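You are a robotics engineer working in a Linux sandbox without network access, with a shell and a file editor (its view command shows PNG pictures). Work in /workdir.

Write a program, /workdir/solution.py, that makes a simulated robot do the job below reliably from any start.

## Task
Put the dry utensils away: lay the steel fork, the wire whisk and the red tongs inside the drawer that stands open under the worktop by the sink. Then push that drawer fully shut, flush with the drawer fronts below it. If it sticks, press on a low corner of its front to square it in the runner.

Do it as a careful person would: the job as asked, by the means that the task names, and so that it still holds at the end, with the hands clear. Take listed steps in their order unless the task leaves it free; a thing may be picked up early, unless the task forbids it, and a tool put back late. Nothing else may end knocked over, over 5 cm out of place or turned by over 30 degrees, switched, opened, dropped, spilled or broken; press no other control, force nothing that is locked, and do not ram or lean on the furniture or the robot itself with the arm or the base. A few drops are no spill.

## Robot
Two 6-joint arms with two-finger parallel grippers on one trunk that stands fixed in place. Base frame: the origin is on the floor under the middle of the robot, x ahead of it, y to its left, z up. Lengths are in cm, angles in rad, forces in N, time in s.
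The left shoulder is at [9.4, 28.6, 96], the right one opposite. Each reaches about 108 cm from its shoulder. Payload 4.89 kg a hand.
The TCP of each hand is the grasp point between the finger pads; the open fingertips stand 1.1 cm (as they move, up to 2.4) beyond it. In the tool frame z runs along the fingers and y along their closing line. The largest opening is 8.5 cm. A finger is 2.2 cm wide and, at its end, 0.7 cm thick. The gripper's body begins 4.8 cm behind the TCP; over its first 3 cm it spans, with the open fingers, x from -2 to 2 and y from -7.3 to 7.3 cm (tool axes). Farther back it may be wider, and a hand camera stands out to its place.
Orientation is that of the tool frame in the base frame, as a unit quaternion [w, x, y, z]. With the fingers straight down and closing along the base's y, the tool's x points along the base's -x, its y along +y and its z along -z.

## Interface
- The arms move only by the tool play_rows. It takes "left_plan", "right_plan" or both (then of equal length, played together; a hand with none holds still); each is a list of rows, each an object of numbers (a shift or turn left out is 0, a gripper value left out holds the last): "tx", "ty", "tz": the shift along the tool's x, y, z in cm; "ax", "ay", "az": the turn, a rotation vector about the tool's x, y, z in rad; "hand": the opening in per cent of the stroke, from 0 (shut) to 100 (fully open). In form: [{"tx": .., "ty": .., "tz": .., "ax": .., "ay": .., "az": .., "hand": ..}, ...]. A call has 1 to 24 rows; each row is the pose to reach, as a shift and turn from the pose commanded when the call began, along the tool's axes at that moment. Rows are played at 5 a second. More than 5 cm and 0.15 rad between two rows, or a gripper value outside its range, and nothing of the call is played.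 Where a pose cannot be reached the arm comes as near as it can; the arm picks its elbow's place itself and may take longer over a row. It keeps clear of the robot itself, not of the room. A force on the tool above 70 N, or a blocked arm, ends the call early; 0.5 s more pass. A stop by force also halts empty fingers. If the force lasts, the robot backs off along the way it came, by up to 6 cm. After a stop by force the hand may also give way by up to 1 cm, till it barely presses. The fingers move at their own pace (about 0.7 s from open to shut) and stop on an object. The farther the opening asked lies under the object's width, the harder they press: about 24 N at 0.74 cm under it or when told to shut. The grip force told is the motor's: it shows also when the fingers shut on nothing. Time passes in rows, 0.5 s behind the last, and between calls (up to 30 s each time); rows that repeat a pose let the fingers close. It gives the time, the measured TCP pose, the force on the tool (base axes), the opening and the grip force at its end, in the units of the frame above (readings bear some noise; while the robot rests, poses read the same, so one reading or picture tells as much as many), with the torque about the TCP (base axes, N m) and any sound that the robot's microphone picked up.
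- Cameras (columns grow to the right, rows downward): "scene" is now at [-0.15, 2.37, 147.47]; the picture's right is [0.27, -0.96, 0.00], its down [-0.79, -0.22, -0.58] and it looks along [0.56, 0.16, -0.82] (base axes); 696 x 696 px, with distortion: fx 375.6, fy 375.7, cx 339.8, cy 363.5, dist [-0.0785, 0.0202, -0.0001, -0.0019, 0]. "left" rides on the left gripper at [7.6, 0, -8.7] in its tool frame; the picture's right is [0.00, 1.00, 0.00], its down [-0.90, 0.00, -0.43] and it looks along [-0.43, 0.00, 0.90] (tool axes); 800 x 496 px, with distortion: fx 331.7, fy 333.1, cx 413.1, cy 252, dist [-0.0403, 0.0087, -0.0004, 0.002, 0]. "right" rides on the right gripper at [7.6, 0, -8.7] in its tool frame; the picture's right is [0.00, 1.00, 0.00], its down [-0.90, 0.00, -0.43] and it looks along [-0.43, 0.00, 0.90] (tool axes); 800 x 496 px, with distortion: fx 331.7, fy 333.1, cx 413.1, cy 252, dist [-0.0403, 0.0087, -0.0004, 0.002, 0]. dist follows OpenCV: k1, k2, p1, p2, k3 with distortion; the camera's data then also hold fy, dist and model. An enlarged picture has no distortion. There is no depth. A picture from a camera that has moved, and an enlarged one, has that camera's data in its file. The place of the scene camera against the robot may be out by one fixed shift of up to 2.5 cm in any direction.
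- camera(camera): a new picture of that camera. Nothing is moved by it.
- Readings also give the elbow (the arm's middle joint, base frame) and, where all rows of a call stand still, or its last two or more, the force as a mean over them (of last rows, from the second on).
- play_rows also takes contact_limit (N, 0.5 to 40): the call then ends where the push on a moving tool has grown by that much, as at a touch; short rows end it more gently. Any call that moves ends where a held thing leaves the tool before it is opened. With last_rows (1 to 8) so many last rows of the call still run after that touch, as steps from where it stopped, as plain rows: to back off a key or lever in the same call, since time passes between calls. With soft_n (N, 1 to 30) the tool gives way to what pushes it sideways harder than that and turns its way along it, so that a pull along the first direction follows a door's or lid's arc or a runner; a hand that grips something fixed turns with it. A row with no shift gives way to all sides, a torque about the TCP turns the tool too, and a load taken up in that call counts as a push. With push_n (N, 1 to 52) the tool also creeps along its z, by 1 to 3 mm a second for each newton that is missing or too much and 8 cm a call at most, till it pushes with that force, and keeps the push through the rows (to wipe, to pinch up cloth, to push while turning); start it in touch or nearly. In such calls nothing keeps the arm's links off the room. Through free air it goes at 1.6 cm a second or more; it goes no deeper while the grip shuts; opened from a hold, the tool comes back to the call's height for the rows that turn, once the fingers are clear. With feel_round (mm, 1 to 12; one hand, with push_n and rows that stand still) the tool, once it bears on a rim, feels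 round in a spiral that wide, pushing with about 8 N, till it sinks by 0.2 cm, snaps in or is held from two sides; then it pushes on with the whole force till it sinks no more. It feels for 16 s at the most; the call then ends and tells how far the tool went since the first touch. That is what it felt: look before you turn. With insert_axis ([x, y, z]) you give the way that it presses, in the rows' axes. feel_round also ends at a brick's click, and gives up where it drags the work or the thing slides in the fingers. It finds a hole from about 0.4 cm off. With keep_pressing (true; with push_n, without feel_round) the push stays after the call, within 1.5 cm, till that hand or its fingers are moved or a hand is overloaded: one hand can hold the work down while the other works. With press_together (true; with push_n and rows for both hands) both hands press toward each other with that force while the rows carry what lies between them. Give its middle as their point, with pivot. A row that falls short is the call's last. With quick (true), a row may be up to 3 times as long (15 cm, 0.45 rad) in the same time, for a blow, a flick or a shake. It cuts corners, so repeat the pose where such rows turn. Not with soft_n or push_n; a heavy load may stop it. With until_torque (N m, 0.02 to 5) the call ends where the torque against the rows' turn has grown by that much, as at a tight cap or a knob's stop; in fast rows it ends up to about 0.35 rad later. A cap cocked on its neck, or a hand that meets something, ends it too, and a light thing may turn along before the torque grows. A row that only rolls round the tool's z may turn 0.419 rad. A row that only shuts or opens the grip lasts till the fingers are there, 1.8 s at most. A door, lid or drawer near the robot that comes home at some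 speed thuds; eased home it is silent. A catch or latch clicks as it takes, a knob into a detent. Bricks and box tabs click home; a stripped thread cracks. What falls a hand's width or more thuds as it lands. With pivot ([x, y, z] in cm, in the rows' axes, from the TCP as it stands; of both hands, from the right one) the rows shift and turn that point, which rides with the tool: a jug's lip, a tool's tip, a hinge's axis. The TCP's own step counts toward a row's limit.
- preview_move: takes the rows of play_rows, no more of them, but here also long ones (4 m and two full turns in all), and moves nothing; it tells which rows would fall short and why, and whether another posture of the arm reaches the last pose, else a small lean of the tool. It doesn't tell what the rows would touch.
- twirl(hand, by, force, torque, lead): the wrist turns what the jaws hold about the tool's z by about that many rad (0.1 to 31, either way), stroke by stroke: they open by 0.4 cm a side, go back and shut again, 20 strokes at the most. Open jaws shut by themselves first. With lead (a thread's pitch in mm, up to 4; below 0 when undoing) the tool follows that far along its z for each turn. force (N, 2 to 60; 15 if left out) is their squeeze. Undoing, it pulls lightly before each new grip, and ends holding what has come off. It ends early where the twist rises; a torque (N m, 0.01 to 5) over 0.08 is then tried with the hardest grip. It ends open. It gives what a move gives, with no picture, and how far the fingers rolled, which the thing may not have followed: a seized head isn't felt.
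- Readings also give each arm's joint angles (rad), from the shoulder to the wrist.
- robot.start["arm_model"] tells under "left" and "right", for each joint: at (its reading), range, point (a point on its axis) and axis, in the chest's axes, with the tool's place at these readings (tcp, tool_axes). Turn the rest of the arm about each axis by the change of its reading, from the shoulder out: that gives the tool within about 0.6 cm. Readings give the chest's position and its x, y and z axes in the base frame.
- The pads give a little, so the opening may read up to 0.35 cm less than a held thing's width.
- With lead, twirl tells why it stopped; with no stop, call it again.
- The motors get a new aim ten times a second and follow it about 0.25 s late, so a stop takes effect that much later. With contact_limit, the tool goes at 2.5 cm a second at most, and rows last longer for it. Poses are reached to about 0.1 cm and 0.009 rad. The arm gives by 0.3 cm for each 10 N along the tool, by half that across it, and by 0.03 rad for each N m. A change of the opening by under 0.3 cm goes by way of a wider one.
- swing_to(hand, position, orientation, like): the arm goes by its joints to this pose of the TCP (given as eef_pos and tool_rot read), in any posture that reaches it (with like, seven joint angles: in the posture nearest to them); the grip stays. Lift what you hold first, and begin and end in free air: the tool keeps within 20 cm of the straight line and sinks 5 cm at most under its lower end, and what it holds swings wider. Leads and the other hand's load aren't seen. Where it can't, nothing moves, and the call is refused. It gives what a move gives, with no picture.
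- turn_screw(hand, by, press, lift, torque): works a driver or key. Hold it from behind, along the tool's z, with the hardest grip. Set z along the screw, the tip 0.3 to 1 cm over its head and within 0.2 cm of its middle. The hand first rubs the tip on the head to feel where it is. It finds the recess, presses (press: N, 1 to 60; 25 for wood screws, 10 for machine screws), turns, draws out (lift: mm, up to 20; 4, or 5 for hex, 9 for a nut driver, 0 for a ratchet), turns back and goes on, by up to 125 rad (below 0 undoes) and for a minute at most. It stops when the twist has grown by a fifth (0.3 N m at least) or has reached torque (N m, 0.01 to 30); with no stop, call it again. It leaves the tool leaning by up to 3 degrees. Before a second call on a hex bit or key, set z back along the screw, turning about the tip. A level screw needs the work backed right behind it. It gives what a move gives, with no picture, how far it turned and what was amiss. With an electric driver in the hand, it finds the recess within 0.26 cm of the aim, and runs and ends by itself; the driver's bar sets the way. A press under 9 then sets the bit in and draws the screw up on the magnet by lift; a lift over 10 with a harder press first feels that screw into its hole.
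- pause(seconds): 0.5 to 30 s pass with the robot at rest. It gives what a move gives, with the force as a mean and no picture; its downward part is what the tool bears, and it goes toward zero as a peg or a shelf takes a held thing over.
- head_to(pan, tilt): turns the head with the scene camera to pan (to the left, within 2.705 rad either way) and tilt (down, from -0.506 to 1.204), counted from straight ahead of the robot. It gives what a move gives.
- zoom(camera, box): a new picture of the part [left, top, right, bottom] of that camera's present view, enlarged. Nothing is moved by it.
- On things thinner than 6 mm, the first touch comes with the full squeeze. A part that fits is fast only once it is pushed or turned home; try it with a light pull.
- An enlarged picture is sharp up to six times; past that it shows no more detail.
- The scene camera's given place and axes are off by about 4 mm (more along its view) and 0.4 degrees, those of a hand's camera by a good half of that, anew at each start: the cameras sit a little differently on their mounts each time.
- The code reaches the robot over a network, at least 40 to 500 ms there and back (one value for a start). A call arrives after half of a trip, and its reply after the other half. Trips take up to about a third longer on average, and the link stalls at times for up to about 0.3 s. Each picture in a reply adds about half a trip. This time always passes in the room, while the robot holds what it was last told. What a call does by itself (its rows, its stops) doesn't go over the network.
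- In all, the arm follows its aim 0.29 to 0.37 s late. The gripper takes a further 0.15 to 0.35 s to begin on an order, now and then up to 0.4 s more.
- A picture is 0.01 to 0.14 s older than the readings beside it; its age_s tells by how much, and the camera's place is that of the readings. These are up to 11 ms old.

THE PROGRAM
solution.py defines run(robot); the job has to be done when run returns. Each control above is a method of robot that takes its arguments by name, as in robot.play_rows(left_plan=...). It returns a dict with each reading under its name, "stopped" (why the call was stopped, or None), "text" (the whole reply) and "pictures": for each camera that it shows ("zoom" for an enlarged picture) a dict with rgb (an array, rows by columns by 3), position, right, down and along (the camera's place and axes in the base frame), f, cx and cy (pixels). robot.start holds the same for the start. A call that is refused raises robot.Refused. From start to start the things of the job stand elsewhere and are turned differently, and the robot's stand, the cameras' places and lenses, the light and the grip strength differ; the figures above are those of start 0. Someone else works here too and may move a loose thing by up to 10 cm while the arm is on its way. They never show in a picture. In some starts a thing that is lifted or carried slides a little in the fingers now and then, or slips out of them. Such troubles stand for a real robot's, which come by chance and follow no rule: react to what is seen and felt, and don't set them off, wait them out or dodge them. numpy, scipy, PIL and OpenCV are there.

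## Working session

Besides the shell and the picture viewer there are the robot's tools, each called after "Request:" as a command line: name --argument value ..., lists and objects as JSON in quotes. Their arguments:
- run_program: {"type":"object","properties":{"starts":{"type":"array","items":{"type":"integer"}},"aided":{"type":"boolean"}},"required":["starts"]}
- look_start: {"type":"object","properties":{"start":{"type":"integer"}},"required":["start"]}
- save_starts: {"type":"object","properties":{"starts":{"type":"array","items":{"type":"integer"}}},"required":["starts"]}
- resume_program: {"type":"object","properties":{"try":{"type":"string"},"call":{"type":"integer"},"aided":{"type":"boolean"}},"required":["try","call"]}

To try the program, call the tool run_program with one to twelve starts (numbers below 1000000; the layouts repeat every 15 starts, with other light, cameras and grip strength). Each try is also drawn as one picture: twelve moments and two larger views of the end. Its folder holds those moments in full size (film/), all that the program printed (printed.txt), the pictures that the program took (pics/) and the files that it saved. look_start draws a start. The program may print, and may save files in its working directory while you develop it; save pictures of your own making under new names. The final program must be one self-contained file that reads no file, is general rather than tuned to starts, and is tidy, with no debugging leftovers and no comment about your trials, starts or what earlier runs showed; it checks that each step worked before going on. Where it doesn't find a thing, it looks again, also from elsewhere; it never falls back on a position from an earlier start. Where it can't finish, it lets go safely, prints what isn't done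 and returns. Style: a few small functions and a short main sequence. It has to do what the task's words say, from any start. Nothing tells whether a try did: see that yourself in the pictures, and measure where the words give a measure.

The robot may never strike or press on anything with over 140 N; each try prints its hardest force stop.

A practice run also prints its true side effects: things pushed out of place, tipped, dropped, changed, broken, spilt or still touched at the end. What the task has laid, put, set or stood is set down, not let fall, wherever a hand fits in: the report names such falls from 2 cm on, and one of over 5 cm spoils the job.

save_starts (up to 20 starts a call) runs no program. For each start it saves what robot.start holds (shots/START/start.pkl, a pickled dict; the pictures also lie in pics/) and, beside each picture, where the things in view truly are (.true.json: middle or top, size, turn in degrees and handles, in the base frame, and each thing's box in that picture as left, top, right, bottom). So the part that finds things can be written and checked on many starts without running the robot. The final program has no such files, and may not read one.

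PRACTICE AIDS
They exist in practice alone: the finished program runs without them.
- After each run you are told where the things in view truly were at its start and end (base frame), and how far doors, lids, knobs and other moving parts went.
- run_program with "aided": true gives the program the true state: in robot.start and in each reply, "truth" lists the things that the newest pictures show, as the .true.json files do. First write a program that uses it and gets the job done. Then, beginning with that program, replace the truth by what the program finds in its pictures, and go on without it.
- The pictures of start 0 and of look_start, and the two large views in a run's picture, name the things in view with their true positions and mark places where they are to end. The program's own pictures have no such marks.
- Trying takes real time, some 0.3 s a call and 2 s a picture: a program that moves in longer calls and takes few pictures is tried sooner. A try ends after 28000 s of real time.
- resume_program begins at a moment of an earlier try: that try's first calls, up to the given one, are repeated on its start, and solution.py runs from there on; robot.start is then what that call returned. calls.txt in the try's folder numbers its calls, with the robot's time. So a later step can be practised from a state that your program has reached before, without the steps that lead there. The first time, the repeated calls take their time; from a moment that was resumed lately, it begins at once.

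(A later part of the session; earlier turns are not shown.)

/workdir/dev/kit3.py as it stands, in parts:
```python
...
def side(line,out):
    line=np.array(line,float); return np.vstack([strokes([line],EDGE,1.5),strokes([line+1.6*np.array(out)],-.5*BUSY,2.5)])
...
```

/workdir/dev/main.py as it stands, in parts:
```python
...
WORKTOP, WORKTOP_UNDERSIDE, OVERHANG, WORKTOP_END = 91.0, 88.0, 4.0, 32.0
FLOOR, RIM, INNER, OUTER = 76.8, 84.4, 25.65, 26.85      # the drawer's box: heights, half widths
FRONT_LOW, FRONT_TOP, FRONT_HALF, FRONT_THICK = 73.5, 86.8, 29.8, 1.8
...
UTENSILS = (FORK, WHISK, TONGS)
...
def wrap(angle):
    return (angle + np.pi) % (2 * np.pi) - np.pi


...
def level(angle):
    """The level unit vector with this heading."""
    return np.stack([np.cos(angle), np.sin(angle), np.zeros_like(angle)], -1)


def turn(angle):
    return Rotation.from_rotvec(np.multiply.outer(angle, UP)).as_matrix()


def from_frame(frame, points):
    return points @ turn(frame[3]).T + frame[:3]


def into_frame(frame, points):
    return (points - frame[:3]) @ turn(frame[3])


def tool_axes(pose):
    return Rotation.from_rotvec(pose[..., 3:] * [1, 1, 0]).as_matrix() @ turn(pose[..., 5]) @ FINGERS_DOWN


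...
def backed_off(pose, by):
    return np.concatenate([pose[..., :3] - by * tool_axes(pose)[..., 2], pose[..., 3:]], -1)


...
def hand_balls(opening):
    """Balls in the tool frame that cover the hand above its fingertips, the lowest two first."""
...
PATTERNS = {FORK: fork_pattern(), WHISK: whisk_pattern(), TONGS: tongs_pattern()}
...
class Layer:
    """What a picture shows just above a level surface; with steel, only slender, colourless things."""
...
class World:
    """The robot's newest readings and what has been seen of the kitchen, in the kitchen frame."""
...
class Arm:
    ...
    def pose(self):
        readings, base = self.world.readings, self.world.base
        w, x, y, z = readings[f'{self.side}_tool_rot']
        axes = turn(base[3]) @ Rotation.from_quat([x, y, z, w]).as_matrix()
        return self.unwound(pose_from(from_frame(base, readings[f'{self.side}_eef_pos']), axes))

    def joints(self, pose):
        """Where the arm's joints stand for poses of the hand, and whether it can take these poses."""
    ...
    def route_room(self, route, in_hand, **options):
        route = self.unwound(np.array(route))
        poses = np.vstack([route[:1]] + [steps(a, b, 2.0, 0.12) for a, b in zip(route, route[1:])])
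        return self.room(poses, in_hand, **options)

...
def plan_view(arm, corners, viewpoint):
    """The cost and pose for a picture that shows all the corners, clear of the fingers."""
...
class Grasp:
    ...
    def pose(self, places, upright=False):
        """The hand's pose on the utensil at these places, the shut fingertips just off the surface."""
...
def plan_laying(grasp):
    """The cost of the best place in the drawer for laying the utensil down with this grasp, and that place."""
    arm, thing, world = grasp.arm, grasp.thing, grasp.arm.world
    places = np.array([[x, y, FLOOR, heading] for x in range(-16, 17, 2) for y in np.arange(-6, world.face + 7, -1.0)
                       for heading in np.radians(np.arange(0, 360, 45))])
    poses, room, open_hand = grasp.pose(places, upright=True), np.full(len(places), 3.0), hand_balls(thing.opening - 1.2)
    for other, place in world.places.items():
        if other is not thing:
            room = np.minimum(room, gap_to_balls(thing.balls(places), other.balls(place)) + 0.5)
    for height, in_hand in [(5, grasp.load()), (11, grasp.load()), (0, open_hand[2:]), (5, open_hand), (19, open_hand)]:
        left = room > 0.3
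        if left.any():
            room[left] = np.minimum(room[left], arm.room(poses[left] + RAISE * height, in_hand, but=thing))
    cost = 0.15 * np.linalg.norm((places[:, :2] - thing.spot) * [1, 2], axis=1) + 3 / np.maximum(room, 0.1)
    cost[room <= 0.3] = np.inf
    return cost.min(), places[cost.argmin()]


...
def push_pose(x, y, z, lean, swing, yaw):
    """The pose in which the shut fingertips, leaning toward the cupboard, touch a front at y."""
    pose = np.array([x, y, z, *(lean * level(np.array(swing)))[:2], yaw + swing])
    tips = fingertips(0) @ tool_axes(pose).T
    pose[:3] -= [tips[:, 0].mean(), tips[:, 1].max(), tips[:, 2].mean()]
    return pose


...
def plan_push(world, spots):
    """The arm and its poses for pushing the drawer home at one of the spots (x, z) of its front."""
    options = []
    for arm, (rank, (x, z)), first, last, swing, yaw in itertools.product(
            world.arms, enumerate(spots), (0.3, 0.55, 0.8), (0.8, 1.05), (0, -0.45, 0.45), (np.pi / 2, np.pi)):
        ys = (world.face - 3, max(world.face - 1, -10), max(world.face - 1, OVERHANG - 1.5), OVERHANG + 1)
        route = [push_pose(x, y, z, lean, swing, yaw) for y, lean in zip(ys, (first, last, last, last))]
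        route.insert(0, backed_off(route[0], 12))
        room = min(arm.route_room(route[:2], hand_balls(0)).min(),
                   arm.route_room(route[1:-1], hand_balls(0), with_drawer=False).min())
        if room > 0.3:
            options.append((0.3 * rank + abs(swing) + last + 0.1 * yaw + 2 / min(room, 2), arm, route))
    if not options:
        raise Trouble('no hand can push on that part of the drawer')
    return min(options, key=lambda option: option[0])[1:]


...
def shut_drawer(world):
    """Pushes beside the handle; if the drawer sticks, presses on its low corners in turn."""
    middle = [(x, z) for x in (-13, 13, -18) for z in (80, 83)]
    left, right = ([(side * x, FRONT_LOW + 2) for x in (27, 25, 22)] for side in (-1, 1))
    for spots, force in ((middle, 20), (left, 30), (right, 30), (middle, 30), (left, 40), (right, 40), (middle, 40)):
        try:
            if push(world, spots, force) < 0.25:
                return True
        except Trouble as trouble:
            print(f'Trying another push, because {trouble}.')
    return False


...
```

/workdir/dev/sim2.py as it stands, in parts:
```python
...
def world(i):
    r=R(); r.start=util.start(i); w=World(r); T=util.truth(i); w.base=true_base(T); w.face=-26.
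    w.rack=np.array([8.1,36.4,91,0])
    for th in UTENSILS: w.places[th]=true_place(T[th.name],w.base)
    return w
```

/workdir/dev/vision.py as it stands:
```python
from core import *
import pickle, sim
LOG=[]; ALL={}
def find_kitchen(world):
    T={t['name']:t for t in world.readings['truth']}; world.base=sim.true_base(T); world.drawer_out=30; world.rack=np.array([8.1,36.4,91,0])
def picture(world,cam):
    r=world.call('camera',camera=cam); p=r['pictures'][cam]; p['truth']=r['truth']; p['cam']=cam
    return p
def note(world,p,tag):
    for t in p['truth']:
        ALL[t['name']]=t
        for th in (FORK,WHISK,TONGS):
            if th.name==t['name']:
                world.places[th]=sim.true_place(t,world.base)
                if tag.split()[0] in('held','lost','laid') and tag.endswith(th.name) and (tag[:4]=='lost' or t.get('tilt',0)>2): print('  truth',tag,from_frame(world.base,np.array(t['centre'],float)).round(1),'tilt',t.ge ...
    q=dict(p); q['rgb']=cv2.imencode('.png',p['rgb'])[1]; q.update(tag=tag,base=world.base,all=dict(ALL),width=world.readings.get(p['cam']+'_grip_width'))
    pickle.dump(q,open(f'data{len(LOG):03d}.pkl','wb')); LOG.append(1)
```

```bash
cd /workdir; cat dev/sim2.py; echo ------; cat dev/t5.py; echo -----; cat solution.py | head -60; ls runs; cat dev/util.py | head -80
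```

```text
import sys,time,util,numpy as np
from main import *
np.set_printoptions(suppress=True,linewidth=200,precision=2)
class R: pass
def true_place(t,base):
    p=from_frame(base,np.array(t['centre'],float)); h=np.radians(t['yaw'])+base[3]
    if t['name']=='tongs': p=p-1.5*level(np.array(h+np.pi/2))
    return np.array([p[0],p[1],WORKTOP if p[2]>88 else FLOOR,wrap(h)])
def true_base(T):
    d=T['top sink drawer']; yaw=np.radians(T['top sink drawer inside']['yaw'])
    o=np.array([*d['handles'][0][:2],0])+level(np.array(yaw+np.pi/2))*(d['now']-.2)
    return np.array([*(turn(-yaw)@-o),-yaw])
def world(i):
    r=R(); r.start=util.start(i); w=World(r); T=util.truth(i); w.base=true_base(T); w.face=-26.
    w.rack=np.array([8.1,36.4,91,0])
    for th in UTENSILS: w.places[th]=true_place(T[th.name],w.base)
    return w
------
from sim2 import *
areas={'drw':(-FRONT_HALF-1,FRONT_HALF+1,-30,5,FRONT_TOP),'rack':(-18,32,16,56,103.2),'R':(-18,30,-2,26,WORKTOP),'L':(-54,-4,-2,38,WORKTOP),'M':(-38,14,-2,30,WORKTOP),'in':(-INNER,INNER,-23,3,FLOOR)}
for i in (0,1,3,5,6,7,11,12,14):
    w=world(i); print(i,end=' ')
    for n,a in areas.items():
        c=np.array([[x,y,a[4]] for x in a[:2] for y in a[2:4]],float)
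        cost,arm,p=min((plan_view(arm,c,(0,0)) for arm in w.arms),key=lambda v:v[0])
        print(n,arm.side[0],'%.0f'%cost,(p[:3]+tool_axes(p)@arm.camera.eye).round().astype(int),round(np.degrees(p[5])),end=' | ')
    print()
    for spots in ([(x, z) for x in (-13, 13, -18) for z in (80, 83)],*([(side * x, FRONT_LOW + 2) for x in (27, 25, 22)] for side in (-1, 1))):
      for face in (-26,-12,2):
        w.face=face; w.places={}
        try: arm,r=plan_push(w,spots); print('  ',arm.side[0],r[1][0].round(),r[1][3:].round(1),end='')
        except Trouble: print('   none',end='')
      print(' ;',end='')
    print()
-----
import sys; sys.path.insert(0,'/workdir/dev')
from skills import *
np.set_printoptions(suppress=True,precision=1,linewidth=200)
def pv(arm, poses):
    now = arm.pose(); axes = tool_axes(now); poses=np.array(poses)
    turns = Rotation.from_matrix(axes.T @ tool_axes(poses)).as_rotvec()
    rows = [dict(zip(('tx', 'ty', 'tz', 'ax', 'ay', 'az'), map(float, row))) for row in np.hstack([(poses[:, :3] - now[:3]) @ axes, turns])]
    return arm.world.robot.preview_move(**{arm.side+'_plan':rows})['text']
def run(robot):
    world = World(robot); vision.find_kitchen(world)
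    arm = world.arms[1]; arm.other.rest()
    arm.travel(push_pose(-5,-30,95,.3)); arm.grip(0)
    for x in (0,-13,-24,14,25):
      for y in (-32,-38):
        for lean in (0,.3,.7):
            p=push_pose(x,y,80,lean); j=arm.joints(p)
            print(x,y,lean,'span %.0f'%j['span'],'room',arm.room(p[None],hand_balls(0),with_drawer=False),pv(arm,[p+RAISE*14,p])[-175:].split('fall short')[-1][:130])
002_start8
003_start3
004_start0
004_start1
004_start18
004_start2
004_start33
004_start4
004_start5
004_start6
005_start7
006_start0
006_start3
007_start1
007_start10
007_start11
007_start12
007_start14
007_start2
007_start4
007_start5
007_start6
007_start7
007_start8
007_start9
008_start13
008_start16
008_start17
008_start21
008_start24
008_start25
009_start13
import json,pickle,numpy as np,cv2,glob,os
def load_pic(path):
    p=json.load(open(path.replace('.png','.json')))
    for k in ['position','right','down','along','dist']:
        if k in p: p[k]=np.array(p[k],float)
    p['rgb']=cv2.imread(path)[:,:,::-1].copy()
    return p
def start(i): return pickle.load(open(f'/workdir/shots/{i}/start.pkl','rb'))
def truth(i):
    T={}
    for c in ['scene','left','right']:
        for t in json.load(open(f'/workdir/shots/{i}/pics/000_{c}.true.json'))['things']: T[t['name']]=t
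    return T
def true_frame(i):
    """4x4: origin under the shut handle, x to the right, y into the cupboard"""
    T=truth(i%15); d=T['top sink drawer']; yaw=np.radians(T['top sink drawer inside']['yaw'])
    u=np.array([np.cos(yaw),np.sin(yaw),0]); v=np.array([-u[1],u[0],0])
    F=np.eye(4); F[:3,0]=u; F[:3,1]=v; F[:2,3]=np.array(d['handles'][0][:2])+v[:2]*d['now']
    return F
def project(p,P):
    P=np.asarray(P,float)-p['position']
    z=P@p['along']; zz=np.maximum(z,1e-3); x=P@p['right']/zz; y=P@p['down']/zz
    r2=x*x+y*y
    if 'dist' in p:
        k1,k2,p1,p2,k3=p['dist']; g=1+k1*r2+k2*r2*r2
        x,y=x*g+2*p1*x*y+p2*(r2+2*x*x), y*g+p1*(r2+2*y*y)+2*p2*x*y
    return np.stack([p['cx']+p['f']*x,p['cy']+p.get('fy',p['f'])*y],-1)
def ray(p,uv):
    K=np.array([[p['f'],0,p['cx']],[0,p.get('fy',p['f']),p['cy']],[0,0,1]])
    xy=cv2.undistortPoints(np.array(uv,float).reshape(-1,1,2),K,np.array(p.get('dist',np.zeros(5)),float)).reshape(-1,2)
    return xy[:,:1]*p['right']+xy[:,1:]*p['down']+p['along']
def to_plane(p,uv,z):
    d=ray(p,uv); return p['position']+d*((z-p['position'][2])/d[:,2:])
def app(F,P): return np.asarray(P,float)@F[:3,:3].T+F[:3,3]
def top(p,F,z,ur,vr,s=0.1):
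    U,V=np.meshgrid(np.arange(ur[0],ur[1],s),np.arange(vr[1],vr[0],-s))
    m=project(p,app(F,np.stack([U,V,U*0+z],-1))).astype(np.float32)
    return cv2.remap(p['rgb'],m[...,0],m[...,1],cv2.INTER_LINEAR)
def sheet(ims,n,path,rgb=True):
    h=max(m.shape[0] for m in ims); w=max(m.shape[1] for m in ims)
    ims=[m if m.ndim==3 else np.dstack([m]*3) for m in ims]
    ims=[cv2.copyMakeBorder(np.ascontiguousarray(m).astype(np.uint8),0,h-m.shape[0],0,w-m.shape[1],0) for m in ims]
    while len(ims)%n: ims.append(ims[0]*0)
    o=np.vstack([np.hstack(ims[k:k+n]) for k in range(0,len(ims),n)])
    cv2.imwrite(path,o[:,:,::-1] if rgb else o)
```

View /workdir/start0/pics/000_scene.png

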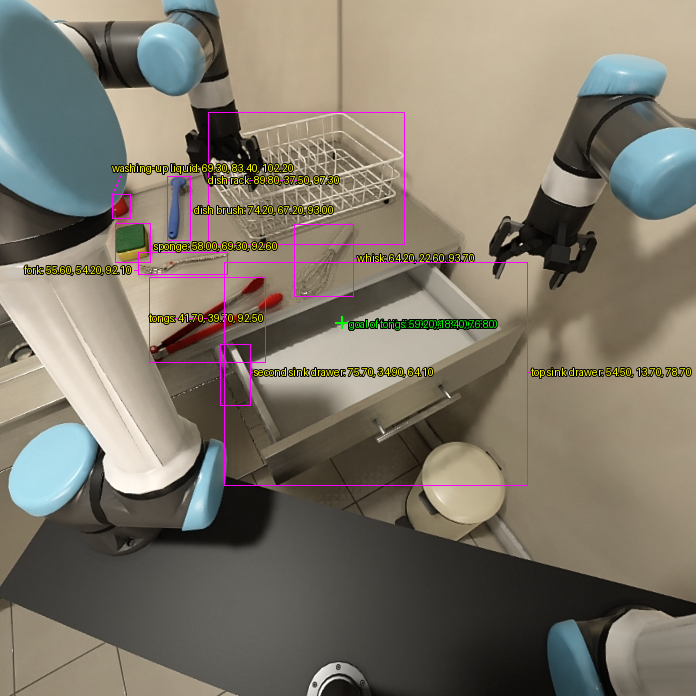

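```bash
cd /workdir/dev; export OMP_NUM_THREADS=1 OPENBLAS_NUM_THREADS=1; cat > t6.py <<'E'
from sim2 import *
for i in range(15):
    w=world(i); print(i,w.base.round(1),round(np.degrees(w.base[3])),end=' ')
    for th in UTENSILS: print(th.name,w.places[th][:2].round(0),round(np.degrees(w.places[th][3])),end=' ')
    print()
E
python t6.py; grep -n "def push" -A45 skills.py | head -120
```

```text
0 [-28.8 -53.6   0.    0.8] 45 fork [-28.  24.] 171 whisk [1. 8.] -142 tongs [-27.   3.] 12 
1 [-58.8 -53.6   0.    0.8] 45 fork [-31.  20.] 175 whisk [ 3. 10.] -177 tongs [-35.   8.] 168 
2 [-58.9 -53.6   0.    0.8] 45 fork [-24.  21.] 3 whisk [14.  7.] -22 tongs [-32.  15.] 174 
3 [-28.9 -63.6   0.    1.6] 90 fork [-24.  23.] 160 whisk [13.  9.] 19 tongs [-28.  14.] -180 
4 [-28.8 -53.6   0.    0.8] 45 fork [-24.  27.] -8 whisk [8. 8.] 164 tongs [-21.   8.] 149 
5 [-23.9 -58.6   0.    1.6] 90 fork [-25.  23.] 175 whisk [6. 5.] -11 tongs [-35.  12.] 172 
6 [-23.9 -68.6   0.    1.6] 90 fork [-26.  20.] -172 whisk [8. 5.] 15 tongs [-36.   5.] -24 
7 [-23.9 -48.6   0.    1.6] 90 fork [-17.  19.] 98 whisk [8. 7.] -12 tongs [-36.   8.] -3 
8 [-23.9 -58.6   0.    1.6] 90 fork [-27.  23.] 0 whisk [12. 14.] -4 tongs [-28.  17.] -176 
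9 [-58.8 -53.6   0.    0.8] 45 fork [-33.  22.] 173 whisk [7. 4.] -10 tongs [-30.  11.] -156 
10 [-58.9 -53.6   0.    0.8] 45 fork [-26.  21.] -180 whisk [3. 4.] -176 tongs [-22.  15.] 1 
11 [-33.8 -48.6   0.    0.8] 45 fork [-31.  22.] -11 whisk [6. 9.] -21 tongs [-23.   5.] 32 
12 [-28.9 -53.6   0.    1.6] 90 fork [-31.  23.] 146 whisk [ 5. 12.] 18 tongs [-35.   6.] -2 
13 [-23.9 -58.6   0.    1.6] 90 fork [-27.  26.] -172 whisk [ 9. 14.] 178 tongs [-24.  14.] -169 
14 [-68.9 -53.6   0.    0.8] 45 fork [-26.  21.] -7 whisk [10. 10.] -3 tongs [-24.   5.] -4 
147:def push_pose(x, y, z, lean, swing=0.0, yaw=np.pi / 2):
148-    """The pose in which the shut fingertips, leaning toward the cupboard, touch a front at y."""
149-    pose = np.array([x, y, z, *(lean * level(np.array(swing)))[:2], yaw + swing])
150-    tips = fingertips(0) @ tool_axes(pose).T
151-    pose[:3] -= [tips[:, 0].mean(), tips[:, 1].max(), tips[:, 2].mean()]
152-    return pose
153-
154-
155-def shut(world, x=-13, z=80):
156-    arm = world.arms[1]
157-    arm.other.rest()
158-    face = OVERHANG - world.drawer_out - (BAR_STAND + .6 if abs(x) < 10 else 0)
159-    first = push_pose(x, face - 2, max(z, 80), 0.3)
160-    arm.travel(first + RAISE * 14)
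161-    arm.grip(0)
162-    arm.follow([first])
163-    for y in (-10, OVERHANG - 1.5, OVERHANG + 1):
164-        stopped = arm.go(push_pose(x, y, z, 0.8), shift=1 if y < 4 else .2, contact_limit=20)
165-        if stopped: print('  push', arm.pose().round(2), stopped and stopped[:70], [l for l in world.readings['text'].split('\n') if 'heard' in l])
166-        if stopped:
167-            break
168-    arm.follow([backed_off(arm.pose(), 10)])
169-
170-
171-def run(robot):
172-    world = World(robot)
173-    vision.find_kitchen(world)
174-    for arm in world.arms:
175-        arm.rest()
176-    vision.note(world, vision.picture(world, 'scene'), 'scene')
177-    vision.note(world, look_at(world, (0, -12, 84), 38), 'drawer')
178-    survey(world, (FORK, WHISK, TONGS))
179-    for thing in (FORK, WHISK, TONGS):
180-        put_away(world, thing)
181-    vision.note(world, look_at(world, (0, -12, FLOOR + 4), 30), 'drawer')
182-    x = [-13, -24, -19][int(world.readings['clock'] * 10) % 3]
183-    shut(world, x)
```

```bash
cd /workdir/dev; export OMP_NUM_THREADS=1 OPENBLAS_NUM_THREADS=1; cp main.py main_v0.py; cat > t7.py <<'E'
from sim2 import *
w=world(7); w.places={}
for arm in w.arms:
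  for x,z in ((-13,80),(-13,83),(13,83),(-27,75.5)):
    for first in (.15,.3,.55):
        p=push_pose(x,-28,z,first,0,np.pi/2)
        q=push_pose(x,-10,z,.8,0,np.pi/2); e=push_pose(x,2.5,z,.8,0,np.pi/2)
        print(arm.side,x,z,first,arm.route_room([backed_off(p,12),p],hand_balls(0)).round(1)[::2],arm.route_room([p,q,e],hand_balls(0),with_drawer=False).round(1)[::2], arm.joints(p)['span'].round())
E
python t7.py
```

```text
left -13 80 0.15 [0.1 0.6 1.1 1.6] [1.6 1.9 2.4 3.  2.7 1.7 2.3 3.3 2.2] 43.0
left -13 80 0.3 [-4.3 -3.4 -2.4 -1.5] [-1.5 -0.4  0.8  2.2  2.5  1.7  2.3  3.3  2.2] 42.0
left -13 80 0.55 [-8.  -8.1 -8.2 -6.9] [-6.2 -3.9 -1.6  0.9  2.1  1.7  2.3  3.3  2.2] 42.0
left -13 83 0.15 [0.1 0.6 1.1 1.6] [1.6 1.9 2.4 3.1 3.  2.9 3.3 3.8 1. ] 44.0
left -13 83 0.3 [-4.3 -3.4 -2.4 -1.5] [-1.5 -0.4  0.8  2.2  3.   2.9  3.3  3.8  1. ] 43.0
left -13 83 0.55 [-8.  -8.1 -8.2 -6.9] [-6.2 -3.9 -1.6  0.9  2.9  2.9  3.3  3.8  1. ] 42.0
left 13 83 0.15 [-1.1 -1.8 -2.7 -3.8] [-3.8 -4.2 -4.9 -5.7 -6.6 -5.8 -4.  -2.1 -0.3] 70.0
left 13 83 0.3 [-0.5 -1.4 -2.5 -3.7] [-3.7 -4.3 -5.  -5.9 -6.7 -5.8 -4.  -2.1 -0.3] 69.0
left 13 83 0.55 [-0.4 -1.3 -2.3 -3.3] [-3.9 -4.6 -5.4 -6.2 -6.9 -5.8 -4.  -2.1 -0.3] 68.0
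left -27 75.5 0.15 [ 1.3  1.9  1.  -0.2] [ 0.3  2.   0.2 -0.9  1.9  1.5  1.2  2.3  2.1] 28.0
left -27 75.5 0.3 [-2.  -0.8  0.2 -0.5] [-0.5  0.6 -0.9 -1.6  1.8  1.5  1.2  2.3  2.1] 27.0
left -27 75.5 0.55 [-5.9 -5.9 -5.9 -4.9] [-4.  -2.  -2.8 -2.1  1.7  1.5  1.2  2.3  2.1] 27.0
right -13 80 0.15 [-3.6 -0.8  2.9  1.7] [1.7 5.1 4.7 3.  3.2 5.2 5.  5.5 2.2] 22.0
right -13 80 0.3 [-4.9 -1.3  3.4  1.5] [1.5 4.7 3.6 2.2 3.  5.2 5.  5.5 2.2] 20.0
right -13 80 0.55 [ -2.1   1.7   1.9 -99. ] [-99.  -99.  -99.    1.    2.7   5.2   5.    5.5   2.2] 19.0
right -13 83 0.15 [-5.  -2.8  0.2  2.4] [3.7 6.5 7.7 5.9 5.4 5.3 6.3 3.9 1. ] 23.0
right -13 83 0.3 [-6.7 -3.8  0.   2.6] [3.6 6.4 6.6 5.2 5.1 5.3 6.3 3.9 1. ] 22.0
right -13 83 0.55 [-4.9 -2.   1.9  2.1] [-99.  -99.  -99.    4.    4.8   5.3   6.3   3.9   1. ] 20.0
right 13 83 0.15 [-99. -99. -99. -99.] [-99. -99. -99. -99. -99. -99. -99. -99. -99.] 16.0
right 13 83 0.3 [-99. -99. -99. -99.] [-99. -99. -99. -99. -99. -99. -99. -99. -99.] 14.0
right 13 83 0.55 [-99. -99. -99. -99.] [-99. -99. -99. -99. -99. -99. -99. -99. -99.] 10.0
right -27 75.5 0.15 [ 0.9  1.3  1.  -0.2] [ 0.3  2.   0.2 -0.9  1.9  2.   1.8  2.9  2.1] 35.0
right -27 75.5 0.3 [-2.9 -1.8 -1.2 -0.5] [-0.5  0.4 -0.9 -1.6  1.8  2.   1.8  2.9  2.1] 34.0
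right -27 75.5 0.55 [-6.2 -6.3 -6.3 -5.7] [-4.9 -2.4 -2.8 -2.1  1.6  2.   1.8  2.9  2.1] 33.0
```

```bash
cd /workdir/dev; export OMP_NUM_THREADS=1 OPENBLAS_NUM_THREADS=1; python - <<'E'
import re
s=open('main.py').read()
s=s.replace("""            world.arms, enumerate(spots), (0.3, 0.55, 0.8), (0.8, 1.05), (0, -0.45, 0.45), (np.pi / 2, np.pi)):
        ys = (world.face - 3, max(world.face - 1, -10), max(world.face - 1, OVERHANG - 1.5), OVERHANG + 1)""",
"""            world.arms, enumerate(spots), (0.15, 0.3, 0.8), (0.8, 1.05), (0, -0.45, 0.45), (np.pi / 2, np.pi)):
        ys = (world.face - 2, max(world.face - 1, -10), max(world.face - 1, OVERHANG - 1.5), OVERHANG + 1)""")
s=s.replace("route.insert(0, backed_off(route[0], 12))","route.insert(0, backed_off(route[0], 10))")
s=s.replace("""    middle = [(x, z) for x in (-13, 13, -18) for z in (80, 83)]
    left, right = ([(side * x, FRONT_LOW + 2) for x in (27, 25, 22)] for side in (-1, 1))""",
"""    middle = [(x, z) for x in (-13, 13, -18, -23) for z in (80, 83)]
    left, right = ([(side * x, FRONT_LOW + z) for z in (2, 4) for x in (27, 24, 20)] for side in (-1, 1))""")
s=s.replace("""    poses, room, open_hand = grasp.pose(places, upright=True), np.full(len(places), 3.0), hand_balls(thing.opening - 1.2)
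""","""    poses, open_hand = grasp.pose(places, upright=True), hand_balls(thing.opening - 1.2)
    room = np.full(len(places), 3.0)
""")
open('main.py','w').write(s)
E
cat > t5.py <<'E'
from sim2 import *
areas={'drw':(-FRONT_HALF-1,FRONT_HALF+1,-30,5,FRONT_TOP),'rack':(-18,32,16,56,103.2),'R':(-18,30,-2,26,WORKTOP),'L':(-54,-4,-2,38,WORKTOP),'M':(-38,14,-2,30,WORKTOP),'in':(-INNER,INNER,-23,3,FLOOR)}
for i in (0,1,3,5,6,7,11,12,14):
    w=world(i); print(i,end=' ')
    for n,a in areas.items():
        c=np.array([[x,y,a[4]] for x in a[:2] for y in a[2:4]],float)
        cost,arm,p=min((plan_view(arm,c,(0,0)) for arm in w.arms),key=lambda v:v[0])
        print(n,arm.side[0],'%.0f'%cost,(p[:3]+tool_axes(p)@arm.camera.eye).round().astype(int),round(np.degrees(p[5])),end=' | ')
    print()
    middle = [(x, z) for x in (-13, 13, -18, -23) for z in (80, 83)]
    left, right = ([(side * x, FRONT_LOW + z) for z in (2, 4) for x in (27, 24, 20)] for side in (-1, 1))
    for spots in (middle,left,right):
      for face in (-26,-12,2):
        w.face=face; w.places={}
        try: arm,r=plan_push(w,spots); print('  ',arm.side[0],r[1][0].round(),r[1][2].round(),r[1][3:].round(1),end='')
        except Trouble: print('   none',end='')
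      print(' ;')
E
time python t5.py
```

```text
0 drw r 61 [  0 -21 135] 90 | rack r 86 [  7  -2 125] 90 | R l 55 [  6   4 134] 90 | L l 73 [-29   7 149] 90 | M l 47 [-10  14 135] 90 | in r 48 [ -1 -10 121] 90 | 
   l -13.0 82.0 [0.2 0.  1.6]   l -13.0 82.0 [0.2 0.  1.6]   l -13.0 82.0 [0.8 0.  1.6] ;
   l -20.0 80.0 [0.3 0.  1.6]   l -26.0 77.0 [0.7 0.3 2. ]   l -20.0 77.0 [0.8 0.  1.6] ;
   l 24.0 78.0 [ 0.3 -0.1  1.1]   l 20.0 77.0 [0.8 0.  1.6]   l 20.0 77.0 [0.8 0.  1.6] ;
1 drw r 74 [ -8 -27 138] 90 | rack r 96 [ -2  -5 128] 90 | R l 66 [ -8  -1 131] 90 | L l 77 [-39   8 148] 90 | M l 67 [-20   2 138] 90 | in r 50 [ -3 -11 121] 90 | 
   l -13.0 82.0 [0.2 0.  1.6]   l -13.0 82.0 [0.2 0.  1.6]   l -13.0 82.0 [0.8 0.  1.6] ;
   r -27.0 78.0 [0.3 0.  1.6]   r -27.0 77.0 [0.8 0.  1.6]   r -27.0 77.0 [0.8 0.  1.6] ;
   r 20.0 77.0 [0.8 0.  1.6]   r 20.0 77.0 [0.8 0.  1.6]   r 20.0 77.0 [0.8 0.  1.6] ;
3 drw r 54 [ -2 -13 136] 90 | rack r 88 [  9  -5 118] 90 | R r 55 [  6   4 134] 90 | L r 93 [-20  -9 142] 90 | M r 68 [ -5   1 138] 90 | in r 48 [ -2 -11 121] 90 | 
   l -13.0 82.0 [0.2 0.  1.6]   l -13.0 82.0 [0.2 0.  1.6]   l -13.0 82.0 [0.8 0.  1.6] ;
   l -27.0 78.0 [0.3 0.  1.6]   l -27.0 77.0 [0.8 0.  1.6]   l -27.0 77.0 [0.8 0.  1.6] ;
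   none   r 20.0 80.0 [ 0.3 -0.1  1.1]   r 19.0 77.0 [ 0.7 -0.3  2.7] ;
5 drw r 55 [  2 -13 136] 90 | rack l 93 [  7  -5 118] 90 | R r 56 [  6   4 134] 90 | L l 93 [-38 -10 142] 90 | M r 68 [ -4   2 138] 90 | in r 49 [  2 -11 121] 90 | 
   l -13.0 82.0 [0.2 0.  1.6]   l -13.0 82.0 [0.2 0.  1.6]   l -13.0 82.0 [0.8 0.  1.6] ;
   l -27.0 78.0 [0.3 0.  1.6]   r -27.0 77.0 [0.8 0.  1.6]   l -27.0 77.0 [0.8 0.  1.6] ;
   none   none   l 19.0 77.0 [ 0.7 -0.3  1.1] ;
6 drw r 54 [  3 -13 136] 90 | rack r 107 [-16  -9 123] 90 | R r 62 [  2  -2 132] 90 | L l 92 [-37 -10 142] 90 | M r 74 [  2  -3 135] 90 | in r 49 [ -3 -11 121] 90 | 
   l -13.0 82.0 [0.2 0.  1.6]   l -13.0 82.0 [0.2 0.  1.6]   l -13.0 82.0 [0.8 0.  1.6] ;
   l -27.0 77.0 [0.8 0.  1.6]   l -27.0 77.0 [0.8 0.  1.6]   l -27.0 77.0 [0.8 0.  1.6] ;
   none   none   r 19.0 77.0 [ 0.7 -0.3  1.1] ;
7 drw r 52 [  1 -13 136] 90 | rack l 99 [-39  31 120] 0 | R r 43 [  5  12 130] 90 | L l 81 [-34  -1 147] 90 | M r 61 [-12   5 139] 90 | in r 47 [  2 -10 121] 90 | 
   r -18.0 82.0 [0.2 0.  1.6]   r -13.0 82.0 [0.2 0.  1.6]   l -13.0 82.0 [0.8 0.  1.6] ;
   l -27.0 80.0 [0.2 0.  1.6]   l -27.0 78.0 [0.3 0.  1.6]   l -27.0 77.0 [0.8 0.  1.6] ;
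   none   none   none ;
11 drw l 66 [ -7 -17 140] 90 | rack l 94 [  0  -6 128] 90 | R l 55 [  6   4 134] 90 | L l 56 [-29  18 145] 90 | M l 48 [-10  13 135] 90 | in r 48 [  0 -10 121] 90 | 
   l -13.0 82.0 [0.2 0.  1.6]   l -13.0 82.0 [0.2 0.  1.6]   l -13.0 82.0 [0.8 0.  1.6] ;
   r -20.0 78.0 [0.3 0.1 2. ]   l -27.0 78.0 [0.3 0.  1.6]   r -24.0 77.0 [0.8 0.  1.6] ;
   r 24.0 78.0 [ 0.3 -0.1  1.1]   l 20.0 77.0 [0.8 0.  1.6]   r 19.0 77.0 [ 0.7 -0.3  2.7] ;
12 drw r 53 [  3 -13 136] 90 | rack r 87 [  9  -5 118] 90 | R r 42 [  5  12 130] 90 | L l 90 [-39  -9 142] 90 | M r 61 [-12   5 139] 90 | in r 48 [  3 -11 121] 90 | 
   l -18.0 82.0 [0.2 0.  1.6]   r -13.0 82.0 [0.2 0.  1.6]   l -13.0 82.0 [0.8 0.  1.6] ;
   r -27.0 80.0 [0.3 0.  1.6]   l -27.0 78.0 [0.3 0.  1.6]   l -27.0 77.0 [0.8 0.  1.6] ;
   none   none   none ;
14 drw r 72 [ -8 -26 138] 90 | rack r 99 [ -6  -8 120] 90 | R r 67 [ -2 -12 121] 90 | L l 90 [-50  10 151] 90 | M l 73 [-27  -1 135] 90 | in r 55 [  0 -18 120] 90 | 
   l -13.0 82.0 [0.2 0.  1.6]   l -13.0 82.0 [0.2 0.  1.6]   l -13.0 82.0 [0.8 0.  1.6] ;
   r -26.0 77.0 [0.7 0.3 2. ]   r -27.0 77.0 [0.8 0.  1.6]   r -27.0 77.0 [0.8 0.  1.6] ;
   r 20.0 77.0 [0.8 0.  1.6]   r 20.0 77.0 [0.8 0.  1.6]   r 20.0 77.0 [0.8 0.  1.6] ;
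real	1m20.482s
user	1m20.124s
sys	0m0.236s
```

```bash
cd /workdir/dev; sed -i 's/(0.15, 0.3, 0.8), (0.8, 1.05)/(0.3, 0.15, 0.8), (0.8, 1.05)/' main.py; cat > wrap.py <<'E'
"""dev wrapper: logs scores against the truth; the control never uses the truth"""
import sys,pickle,time,numpy as np
import main
from main import *
np.set_printoptions(suppress=True,linewidth=200,precision=1)
LOG=open('log.txt','w'); DATA=[]; S={'truth':{}, 'n':0}
def log(*a): print(*a,file=LOG,flush=True)
def true_place(t,base):
    p=from_frame(base,np.array(t['centre'],float)); h=np.radians(t['yaw'])+base[3]
    if t['name']=='tongs': p=p-1.5*level(np.array(h+np.pi/2))
    return np.array([p[0],p[1],p[2],wrap(h)])
def true_base(T):
    d=T['top sink drawer']; yaw=np.radians(T['top sink drawer inside']['yaw'])
    o=np.array([*d['handles'][0][:2],0])+level(np.array(yaw+np.pi/2))*(d['now']-.2)
    return np.array([*(turn(-yaw)@-o),-yaw])
_call=World.call
def call(self,control,**a):
    S['w']=self
    r=_call(self,control,**a); S['n']+=1
    if r.get('pictures'):
        S['truth']={t['name']:t for t in r.get('truth',[]) or []}
        if 'base' not in S and 'top sink drawer' in S['truth'] and 'top sink drawer inside' in S['truth']: S['base']=true_base(S['truth'])
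        for k,p in r['pictures'].items(): log(S['n'],'t=%.0f'%r['clock'],control,a.get('box',a.get('camera')),p['rgb'].shape[:2],'eye',from_frame(self.base,p['position']))
    heard=[l for l in r['text'].split('\n') if 'heard' in l]
    if r.get('stopped') or heard: log(S['n'],'t=%.0f'%r['clock'],'  stop:',str(r.get('stopped'))[:90],heard,[x.pose() for x in self.arms if x.side+'_plan' in a])
    return r
World.call=call
_match=Layer.match
def match(self,pattern,area,*a,**k):
    t0=time.process_time(); s,p=_match(self,pattern,area,*a,**k)
    name=next((t.name for t in PATTERNS if PATTERNS[t] is pattern),'other'); err=''
    w=S['w']
    if name in S['truth']:
        tp=true_place(S['truth'][name],w.base); d=into_frame(tp,p[:3])
        err='true %s err %.1f %.1f %.0fdeg'%(tp[:3],d[0],d[1],np.degrees(wrap(p[3]-tp[3])))
    log('    match',name,'%.2f'%s,p[:3],round(np.degrees(p[3])),err,'%.1fs'%(time.process_time()-t0))
    return s,p
Layer.match=match
_pic=Arm.picture
def picture(self,of=None):
    p=_pic(self,of); w=self.world
    DATA.append(dict(n=S['n'],data={k:v for k,v in p.data.items()},clear=np.packbits(p.clear>0),base=w.base.copy(),face=w.face,rack=w.rack,truth=S['truth'],places={t.name:v for t,v in w.places.items()},pose=self.pose(),opening=self.opening,side=self.side))
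    return p
Arm.picture=picture
def logged(name,show=lambda r:''):
    f=getattr(main,name)
    def g(*a,**k):
        log(S['n'],'>',name,*[x.name for x in a if isinstance(x,Utensil)])
        try: r=f(*a,**k)
        except Trouble as t: log(S['n'],'<',name,'TROUBLE',t); raise
        log(S['n'],'<',name,show(r)); return r
    setattr(main,name,g)
logged('find_drawer',lambda r:'base %s face %.1f true %s'%(S['w'].base*[1,1,1,57.3],S['w'].face,S.get('base',np.zeros(4))*[1,1,1,57.3]))
logged('fit_drawer',str)
logged('plan_grasp',lambda r:'%s flip %.0f pitch %.0f roll %.0f goal %s'%(r[0].arm.side,r[0].flip,np.degrees(r[0].pitch),np.degrees(r[0].roll),r[1]*[1,1,1,57.3]))
logged('plan_push',lambda r:'%s %s'%(r[0].side,r[1][1]))
logged('take',lambda r:str([round(a.opening,2) for a in S['w'].arms]))
for n in ('lay','survey','clear_hands'): logged(n)
for n in ('push','touch'): logged(n,lambda r:'%.2f'%r)
def run(robot):
    try: main.run(robot)
    finally:
        log('end',S['n'],S['w'].readings['clock'])
        for d in DATA: d['data']['rgb']=cv2.imencode('.png',d['data']['rgb'])[1]
        pickle.dump(DATA,open('data.pkl','wb'))
E
cat > ../solution.py <<'E'
import sys; sys.path.insert(0,'/workdir/dev')
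from wrap import run
E
df -h /workdir | tail -1
```

```text
/dev/vda        252G  1.7G   80G   3% /
```

Request:
run_program --starts '[30,37]' --aided true

```text
start 30: the program crashed; ended at 3 s after 3 calls; force stops 0; side effects: none; picture: runs/010_start30/film.png
truly, at the start (base frame, cm): fork middle [55.6, 54.2, 92.1], turned 126.0 degrees; top sink drawer inside top [59.2, 18.4, 76.8], turned -45.0 degrees; whisk middle [64.2, 22.6, 93.7], turned 173.0 degrees; tongs middle [41.7, 39.7, 92.5], turned -33.0 degrees; top sink drawer middle [54.5, 13.7, 78.7], slid to 30.0 (shut 0.0, open 47.5); sponge middle [58.0, 69.3, 92.6]; dish rack middle [89.8, 37.5, 97.3], turned -45.0 degrees; dish brush middle [74.2, 67.2, 93.0], turned 25.0 degrees
truly, at the end (base frame, cm): fork middle [55.6, 54.2, 92.1], turned 126.0 degrees; top sink drawer inside top [59.2, 18.4, 76.8], turned -45.0 degrees; whisk middle [64.2, 22.6, 93.7], turned 173.0 degrees; tongs middle [41.7, 39.7, 92.5], turned -33.0 degrees; top sink drawer middle [54.5, 13.7, 78.7], slid to 30.0 (shut 0.0, open 47.5)
truly, parts that move: top sink drawer slides from 0 (shut) to 475 (open) mm: 300 at the start, 300 to 300 on the way, 300 at the end
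Traceback (most recent call last):
  File "/workdir/dev/wrap.py", line 61, in run
    try: main.run(robot)
         ~~~~~~~~^^^^^^^
  File "/workdir/dev/main.py", line 933, in run
    find_drawer(world)
    ~~~~~~~~~~~^^^^^^^
  File "/workdir/dev/wrap.py", line 49, in g
    try: r=f(*a,**k)
           ~^^^^^^^^
  File "/workdir/dev/main.py", line 590, in find_drawer
    picture = Picture(world.call('camera', camera='scene')['pictures']['scene'], world.base)
                      ~~~~~~~~~~^^^^^^^^^^^^^^^^^^^^^^^^^^
  File "/workdir/dev/wrap.py", line 23, in call
    for k,p in r['pictures'].items(): log(S['n'],'t=%.0f'%r['clock'],control,a.get('box',a.get('camera')),p['rgb'].shape[:2],'eye',from_frame(self.base,p['position']))
                                                          ~^^^^^^^^^
KeyError: 'clock'

start 37: the program crashed; ended at 3 s after 3 calls; force stops 0; side effects: none; picture: runs/010_start37/film.png
truly, at the start (base frame, cm): fork middle [67.2, -6.4, 92.1], turned 8.0 degrees; top sink drawer inside top [49.9, -23.9, 76.8], turned -90.0 degrees; whisk middle [55.5, -32.1, 93.7], turned -102.0 degrees; tongs middle [58.5, 12.2, 92.7], turned -93.0 degrees; top sink drawer middle [43.3, -23.9, 78.7], slid to 30.0 (shut 0.0, open 47.5)
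truly, at the end (base frame, cm): fork middle [67.2, -6.4, 92.1], turned 8.0 degrees; top sink drawer inside top [49.9, -23.9, 76.8], turned -90.0 degrees; whisk middle [55.5, -32.1, 93.7], turned -102.0 degrees; tongs middle [58.5, 12.2, 92.7], turned -93.0 degrees; top sink drawer middle [43.3, -23.9, 78.7], slid to 30.0 (shut 0.0, open 47.5)
truly, parts that move: top sink drawer slides from 0 (shut) to 475 (open) mm: 300 at the start, 300 to 300 on the way, 300 at the end
Traceback (most recent call last):
  File "/workdir/dev/wrap.py", line 61, in run
    try: main.run(robot)
         ~~~~~~~~^^^^^^^
  File "/workdir/dev/main.py", line 933, in run
    find_drawer(world)
    ~~~~~~~~~~~^^^^^^^
  File "/workdir/dev/wrap.py", line 49, in g
    try: r=f(*a,**k)
           ~^^^^^^^^
  File "/workdir/dev/main.py", line 590, in find_drawer
    picture = Picture(world.call('camera', camera='scene')['pictures']['scene'], world.base)
                      ~~~~~~~~~~^^^^^^^^^^^^^^^^^^^^^^^^^^
  File "/workdir/dev/wrap.py", line 23, in call
    for k,p in r['pictures'].items(): log(S['n'],'t=%.0f'%r['clock'],control,a.get('box',a.get('camera')),p['rgb'].shape[:2],'eye',from_frame(self.base,p['position']))
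                                                          ~^^^^^^^^^
KeyError: 'clock'
```

```bash
cd /workdir/dev; sed -i "s/%r\['clock'\]/%self.readings['clock']/g" wrap.py; grep -c "self.readings\['clock'\]" wrap.py
```

```text
2
```

Request:
run_program --starts '[30,37]' --aided true

```text
start 30: the program ran to its end; ended at 260 s after 148 calls; force stops 0; side effects: none; picture: runs/011_start30/film.png
truly, at the start (base frame, cm): fork middle [55.6, 54.2, 92.1], turned 126.0 degrees; top sink drawer inside top [59.2, 18.4, 76.8], turned -45.0 degrees; whisk middle [64.2, 22.6, 93.7], turned 173.0 degrees; tongs middle [41.7, 39.7, 92.5], turned -33.0 degrees; top sink drawer middle [54.5, 13.7, 78.7], slid to 30.0 (shut 0.0, open 47.5); sponge middle [58.0, 69.3, 92.6]; dish rack middle [89.8, 37.5, 97.3], turned -45.0 degrees; dish brush middle [74.2, 67.2, 93.0], turned 25.0 degrees
truly, at the end (base frame, cm): fork middle [39.7, 18.8, 77.8], turned 0.0 degrees; top sink drawer inside top [59.2, 18.4, 76.8], turned -45.0 degrees; whisk middle [64.2, 22.6, 93.7], turned 173.0 degrees; tongs middle [41.7, 39.7, 92.5], turned -33.0 degrees; top sink drawer middle [54.5, 13.7, 78.7], slid to 30.0 (shut 0.0, open 47.5)
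truly, parts that move: top sink drawer slides from 0 (shut) to 475 (open) mm: 300 at the start, 300 to 300 on the way, 300 at the end; second sink drawer slides from 0 (shut) to 475 (open) mm: 0 at the start, 0 to 0 on the way, 0 at the end
Looking again, because the whisk is not seen where it lay.
Looking again, because the whisk is not seen where it lay.
Looking again, because the whisk is not seen where it lay.
Looking again, because the whisk is not seen where it lay.
Looking again, because the whisk is not seen where it lay.
Looking again, because the whisk is not seen where it lay.
Looking again, because the tongs is not seen where it lay.
Looking again, because the tongs is not seen where it lay.
Looking again, because the tongs is not seen where it lay.
Looking again, because the tongs is not seen where it lay.
Looking again, because the tongs is not seen where it lay.
Looking again, because the tongs is not seen where it lay.
Not done: the whisk is not in the drawer.
Not done: the tongs is not in the drawer.
Not done: the drawer is not shut.

start 37: the program ran to its end; ended at 396 s after 206 calls; force stops 0; side effects: none; picture: runs/011_start37/film.png
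truly, at the start (base frame, cm): fork middle [67.2, -6.4, 92.1], turned 8.0 degrees; top sink drawer inside top [49.9, -23.9, 76.8], turned -90.0 degrees; whisk middle [55.5, -32.1, 93.7], turned -102.0 degrees; tongs middle [58.5, 12.2, 92.7], turned -93.0 degrees; top sink drawer middle [43.3, -23.9, 78.7], slid to 30.0 (shut 0.0, open 47.5)
truly, at the end (base frame, cm): fork middle [36.3, -9.5, 77.8], turned -45.0 degrees; top sink drawer inside top [49.9, -23.9, 76.8], turned -90.0 degrees; whisk middle [55.5, -32.1, 93.7], turned -102.0 degrees; tongs middle [58.5, 12.2, 92.7], turned -93.0 degrees; top sink drawer middle [43.3, -23.9, 78.7], slid to 30.0 (shut 0.0, open 47.5)
truly, parts that move: top sink drawer slides from 0 (shut) to 475 (open) mm: 300 at the start, 300 to 300 on the way, 300 at the end; second sink drawer slides from 0 (shut) to 475 (open) mm: 0 at the start, 0 to 0 on the way, 0 at the end
Looking again, because the left hand was held up: stopped in row 3 (left hand): the held thing left the tool; the commanded pose is now the measured one.
Looking again, because the whisk is not seen where it lay.
Looking again, because the whisk is not seen where it lay.
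Looking again, because the whisk is not seen where it lay.
Looking again, because the whisk is not seen where it lay.
Looking again, because the whisk is not seen where it lay.
Looking again, because the whisk is not seen where it lay.
Looking again, because the tongs is not seen where it lay.
Looking again, because the tongs is not seen where it lay.
Looking again, because the tongs is not seen where it lay.
Looking again, because the tongs is not seen where it lay.
Looking again, because the tongs is not seen where it lay.
Looking again, because the tongs is not seen where it lay.
Not done: the whisk is not in the drawer.
Not done: the tongs is not in the drawer.
Not done: the drawer is not shut.
```

```bash
cd /workdir; head -90 runs/011_start30/log.txt | cut -c1-190; ls runs/011_start30/pics | head -30 | tr '\n' ' '
```

```text
0 > find_drawer
3 t=3 camera scene (696, 696) eye [ -0.1   2.8 147.7]
3 > fit_drawer
    match other 0.97 [40.9 -0.8 84.4] -44  0.4s
3 < fit_drawer True
6 t=8 zoom [174, 19, 626, 291] (499, 800) eye [  6.5 -15.6 140.5]
6 > fit_drawer
    match other 0.96 [ -0.5 -27.1  84.4] -1  0.4s
6 < fit_drawer True
6 < find_drawer base [-29.  -53.5   0.   44.9] face -26.2 true [-28.8 -53.6   0.   45. ]
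9 t=16 zoom [59, 13, 768, 236] (499, 800) eye [  6.3  -2.6 124.8]
    match other 0.91 [  8.   35.9 103.2] 0  0.1s
9 > survey
12 t=24 zoom [187, 20, 640, 273] (499, 800) eye [  5.9   4.4 134.5]
    match tongs 0.14 [-17.5  -0.6  91. ] -98 true [-27.2   2.6  92.5] err 8.8 -5.1 -110deg 0.2s
    match whisk 0.78 [ 0.7  8.1 91. ] -142 true [ 0.5  7.8 93.7] err -0.4 -0.1 -0deg 0.7s
    match fork 0.23 [-15.7   0.8  91. ] 8 true [-27.9  24.1  92.1] err -15.7 21.1 -162deg 0.4s
14 t=30 zoom [234, 13, 598, 281] (499, 800) eye [-28.6   7.1 149. ]
    match tongs 0.78 [-27.4   2.5  91. ] 11 true [-27.2   2.6  92.5] err -0.2 -0.0 -1deg 0.4s
    match fork 0.94 [-27.9  24.2  91. ] 171 true [-27.9  24.1  92.1] err 0.0 -0.1 0deg 0.6s
14 < survey 
14 > plan_grasp fork
14 < plan_grasp left flip 0 pitch 0 roll 0 goal [-14.  -12.   76.8  45. ]
16 t=36 camera left (496, 800) eye [-19.5  22.9 115.2]
    match fork 0.90 [-28.4  24.4  91. ] 175 true [-27.9  24.1  92.1] err 0.6 -0.2 4deg 0.3s
19 t=39 camera left (496, 800) eye [-19.6  23.7 107.1]
    match fork 0.99 [-28.1  24.1  91. ] 170 true [-27.9  24.1  92.1] err 0.3 0.0 -1deg 0.4s
19 > take
21 t=44   stop: stopped in row 11 (left hand): the force on the tool changed by as much as was asked; the  [] [array([-26.8,  23.8,  93.3,   0. ,   0. ,   3. ])]
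23 t=44 camera left (496, 800) eye [-19.3  22.6 102.3]
    match fork 0.82 [-27.9  24.1  91. ] 170 true [-27.9  24.1  92.1] err 0.0 0.1 -1deg 0.3s
24 < take [0.84, 8.55]
24 > lay
29 t=67   stop: stopped in row 11 (left hand): the force on the tool changed by as much as was asked; the  [] [array([-14.8, -12.9,  79.4,   0. ,  -0. ,   0.8])]
33 < lay 
34 t=73 camera left (496, 800) eye [-19.9 -18.2 106.8]
    match fork 0.93 [-14.2 -12.3  76.8] 45 true [-14.1 -12.2  77.8] err -0.1 -0.1 0deg 0.3s
34 > plan_grasp whisk
34 < plan_grasp left flip 3 pitch 0 roll 0 goal [  8.  -10.   76.8 180. ]
36 t=77 camera left (496, 800) eye [ -2.7   6.1 115.5]
    match whisk 0.46 [ 1.1  8.4 91. ] -140 true [ 0.5  7.8 93.7] err -0.8 -0.1 2deg 0.6s
36 > clear_hands
36 < clear_hands 
36 > survey
38 t=80 zoom [191, 28, 643, 279] (499, 800) eye [  6.5   3.3 134.2]
    match whisk 0.84 [ 0.3  8.  91. ] -143 true [ 0.5  7.8 93.7] err 0.0 -0.3 -1deg 0.7s
38 < survey 
38 > plan_grasp whisk
38 < plan_grasp left flip 3 pitch 0 roll 0 goal [  8.  -10.   76.8 180. ]
40 t=84 camera left (496, 800) eye [ -2.8   6.3 115.3]
    match whisk 0.45 [ 1.2  8.5 91. ] -140 true [ 0.5  7.8 93.7] err -0.9 -0.1 2deg 0.7s
40 > clear_hands
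40 < clear_hands 
40 > survey
42 t=87 zoom [188, 21, 643, 274] (499, 800) eye [  6.1   4.  134.3]
    match whisk 0.82 [ 0.3  8.  91. ] -143 true [ 0.5  7.8 93.7] err 0.0 -0.3 -1deg 0.9s
42 < survey 
42 > plan_grasp whisk
42 < plan_grasp left flip 3 pitch 0 roll 0 goal [  8.  -10.   76.8 180. ]
44 t=92 camera left (496, 800) eye [ -2.3   5.7 115.3]
    match whisk 0.46 [ 1.2  8.4 91. ] -141 true [ 0.5  7.8 93.7] err -0.9 -0.1 2deg 0.5s
44 > clear_hands
44 < clear_hands 
44 > survey
46 t=95 zoom [184, 21, 643, 276] (499, 800) eye [  5.9   4.2 133.9]
    match whisk 0.80 [ 0.3  8.  91. ] -143 true [ 0.5  7.8 93.7] err 0.0 -0.3 -1deg 0.9s
46 < survey 
46 > plan_grasp whisk
46 < plan_grasp left flip 3 pitch 0 roll 0 goal [  8.  -10.   76.8 180. ]
48 t=99 camera left (496, 800) eye [ -2.5   5.9 115.5]
    match whisk 0.47 [ 0.9  8.3 91. ] -140 true [ 0.5  7.8 93.7] err -0.6 -0.2 2deg 0.5s
48 > clear_hands
48 < clear_hands 
48 > survey
50 t=102 zoom [191, 23, 641, 274] (499, 800) eye [  6.    3.9 134.7]
    match whisk 0.82 [ 0.3  8.  91. ] -143 true [ 0.5  7.8 93.7] err 0.0 -0.3 -1deg 0.7s
50 < survey 
50 > plan_grasp whisk
50 < plan_grasp left flip 3 pitch 0 roll 0 goal [  8.  -10.   76.8 180. ]
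52 t=107 camera left (496, 800) eye [ -2.5   5.9 114.9]
    match whisk 0.45 [ 1.1  8.4 91. ] -141 true [ 0.5  7.8 93.7] err -0.8 -0.1 1deg 0.5s
52 > clear_hands
52 < clear_hands 
52 > survey
54 t=110 zoom [187, 20, 639, 272] (499, 800) eye [  5.7   4.  134.5]
    match whisk 0.78 [ 0.6  8.1 91. ] -143 true [ 0.5  7.8 93.7] err -0.2 -0.2 -1deg 0.8s
54 < survey 
54 > plan_grasp whisk
54 < plan_grasp left flip 3 pitch 0 roll 0 goal [  8.  -10.   76.8 180. ]
56 t=114 camera left (496, 800) eye [ -2.4   6.  115.3]
000_left.json 000_left.png 000_right.json 000_right.png 000_scene.json 000_scene.png 003_scene.json 003_scene.png 006_zoom.json 006_zoom.png 010_zoom.json 010_zoom.png 014_zoom.json 014_zoom.png 017_zoom.json 017_zoom.png 020_left.json 020_left.png 023_left.json 023_left.png 028_left.json 028_left.png 042_left.json 042_left.png 045_left.json 045_left.png 047_zoom.json 047_zoom.png 050_left.json 050_left.png 
```

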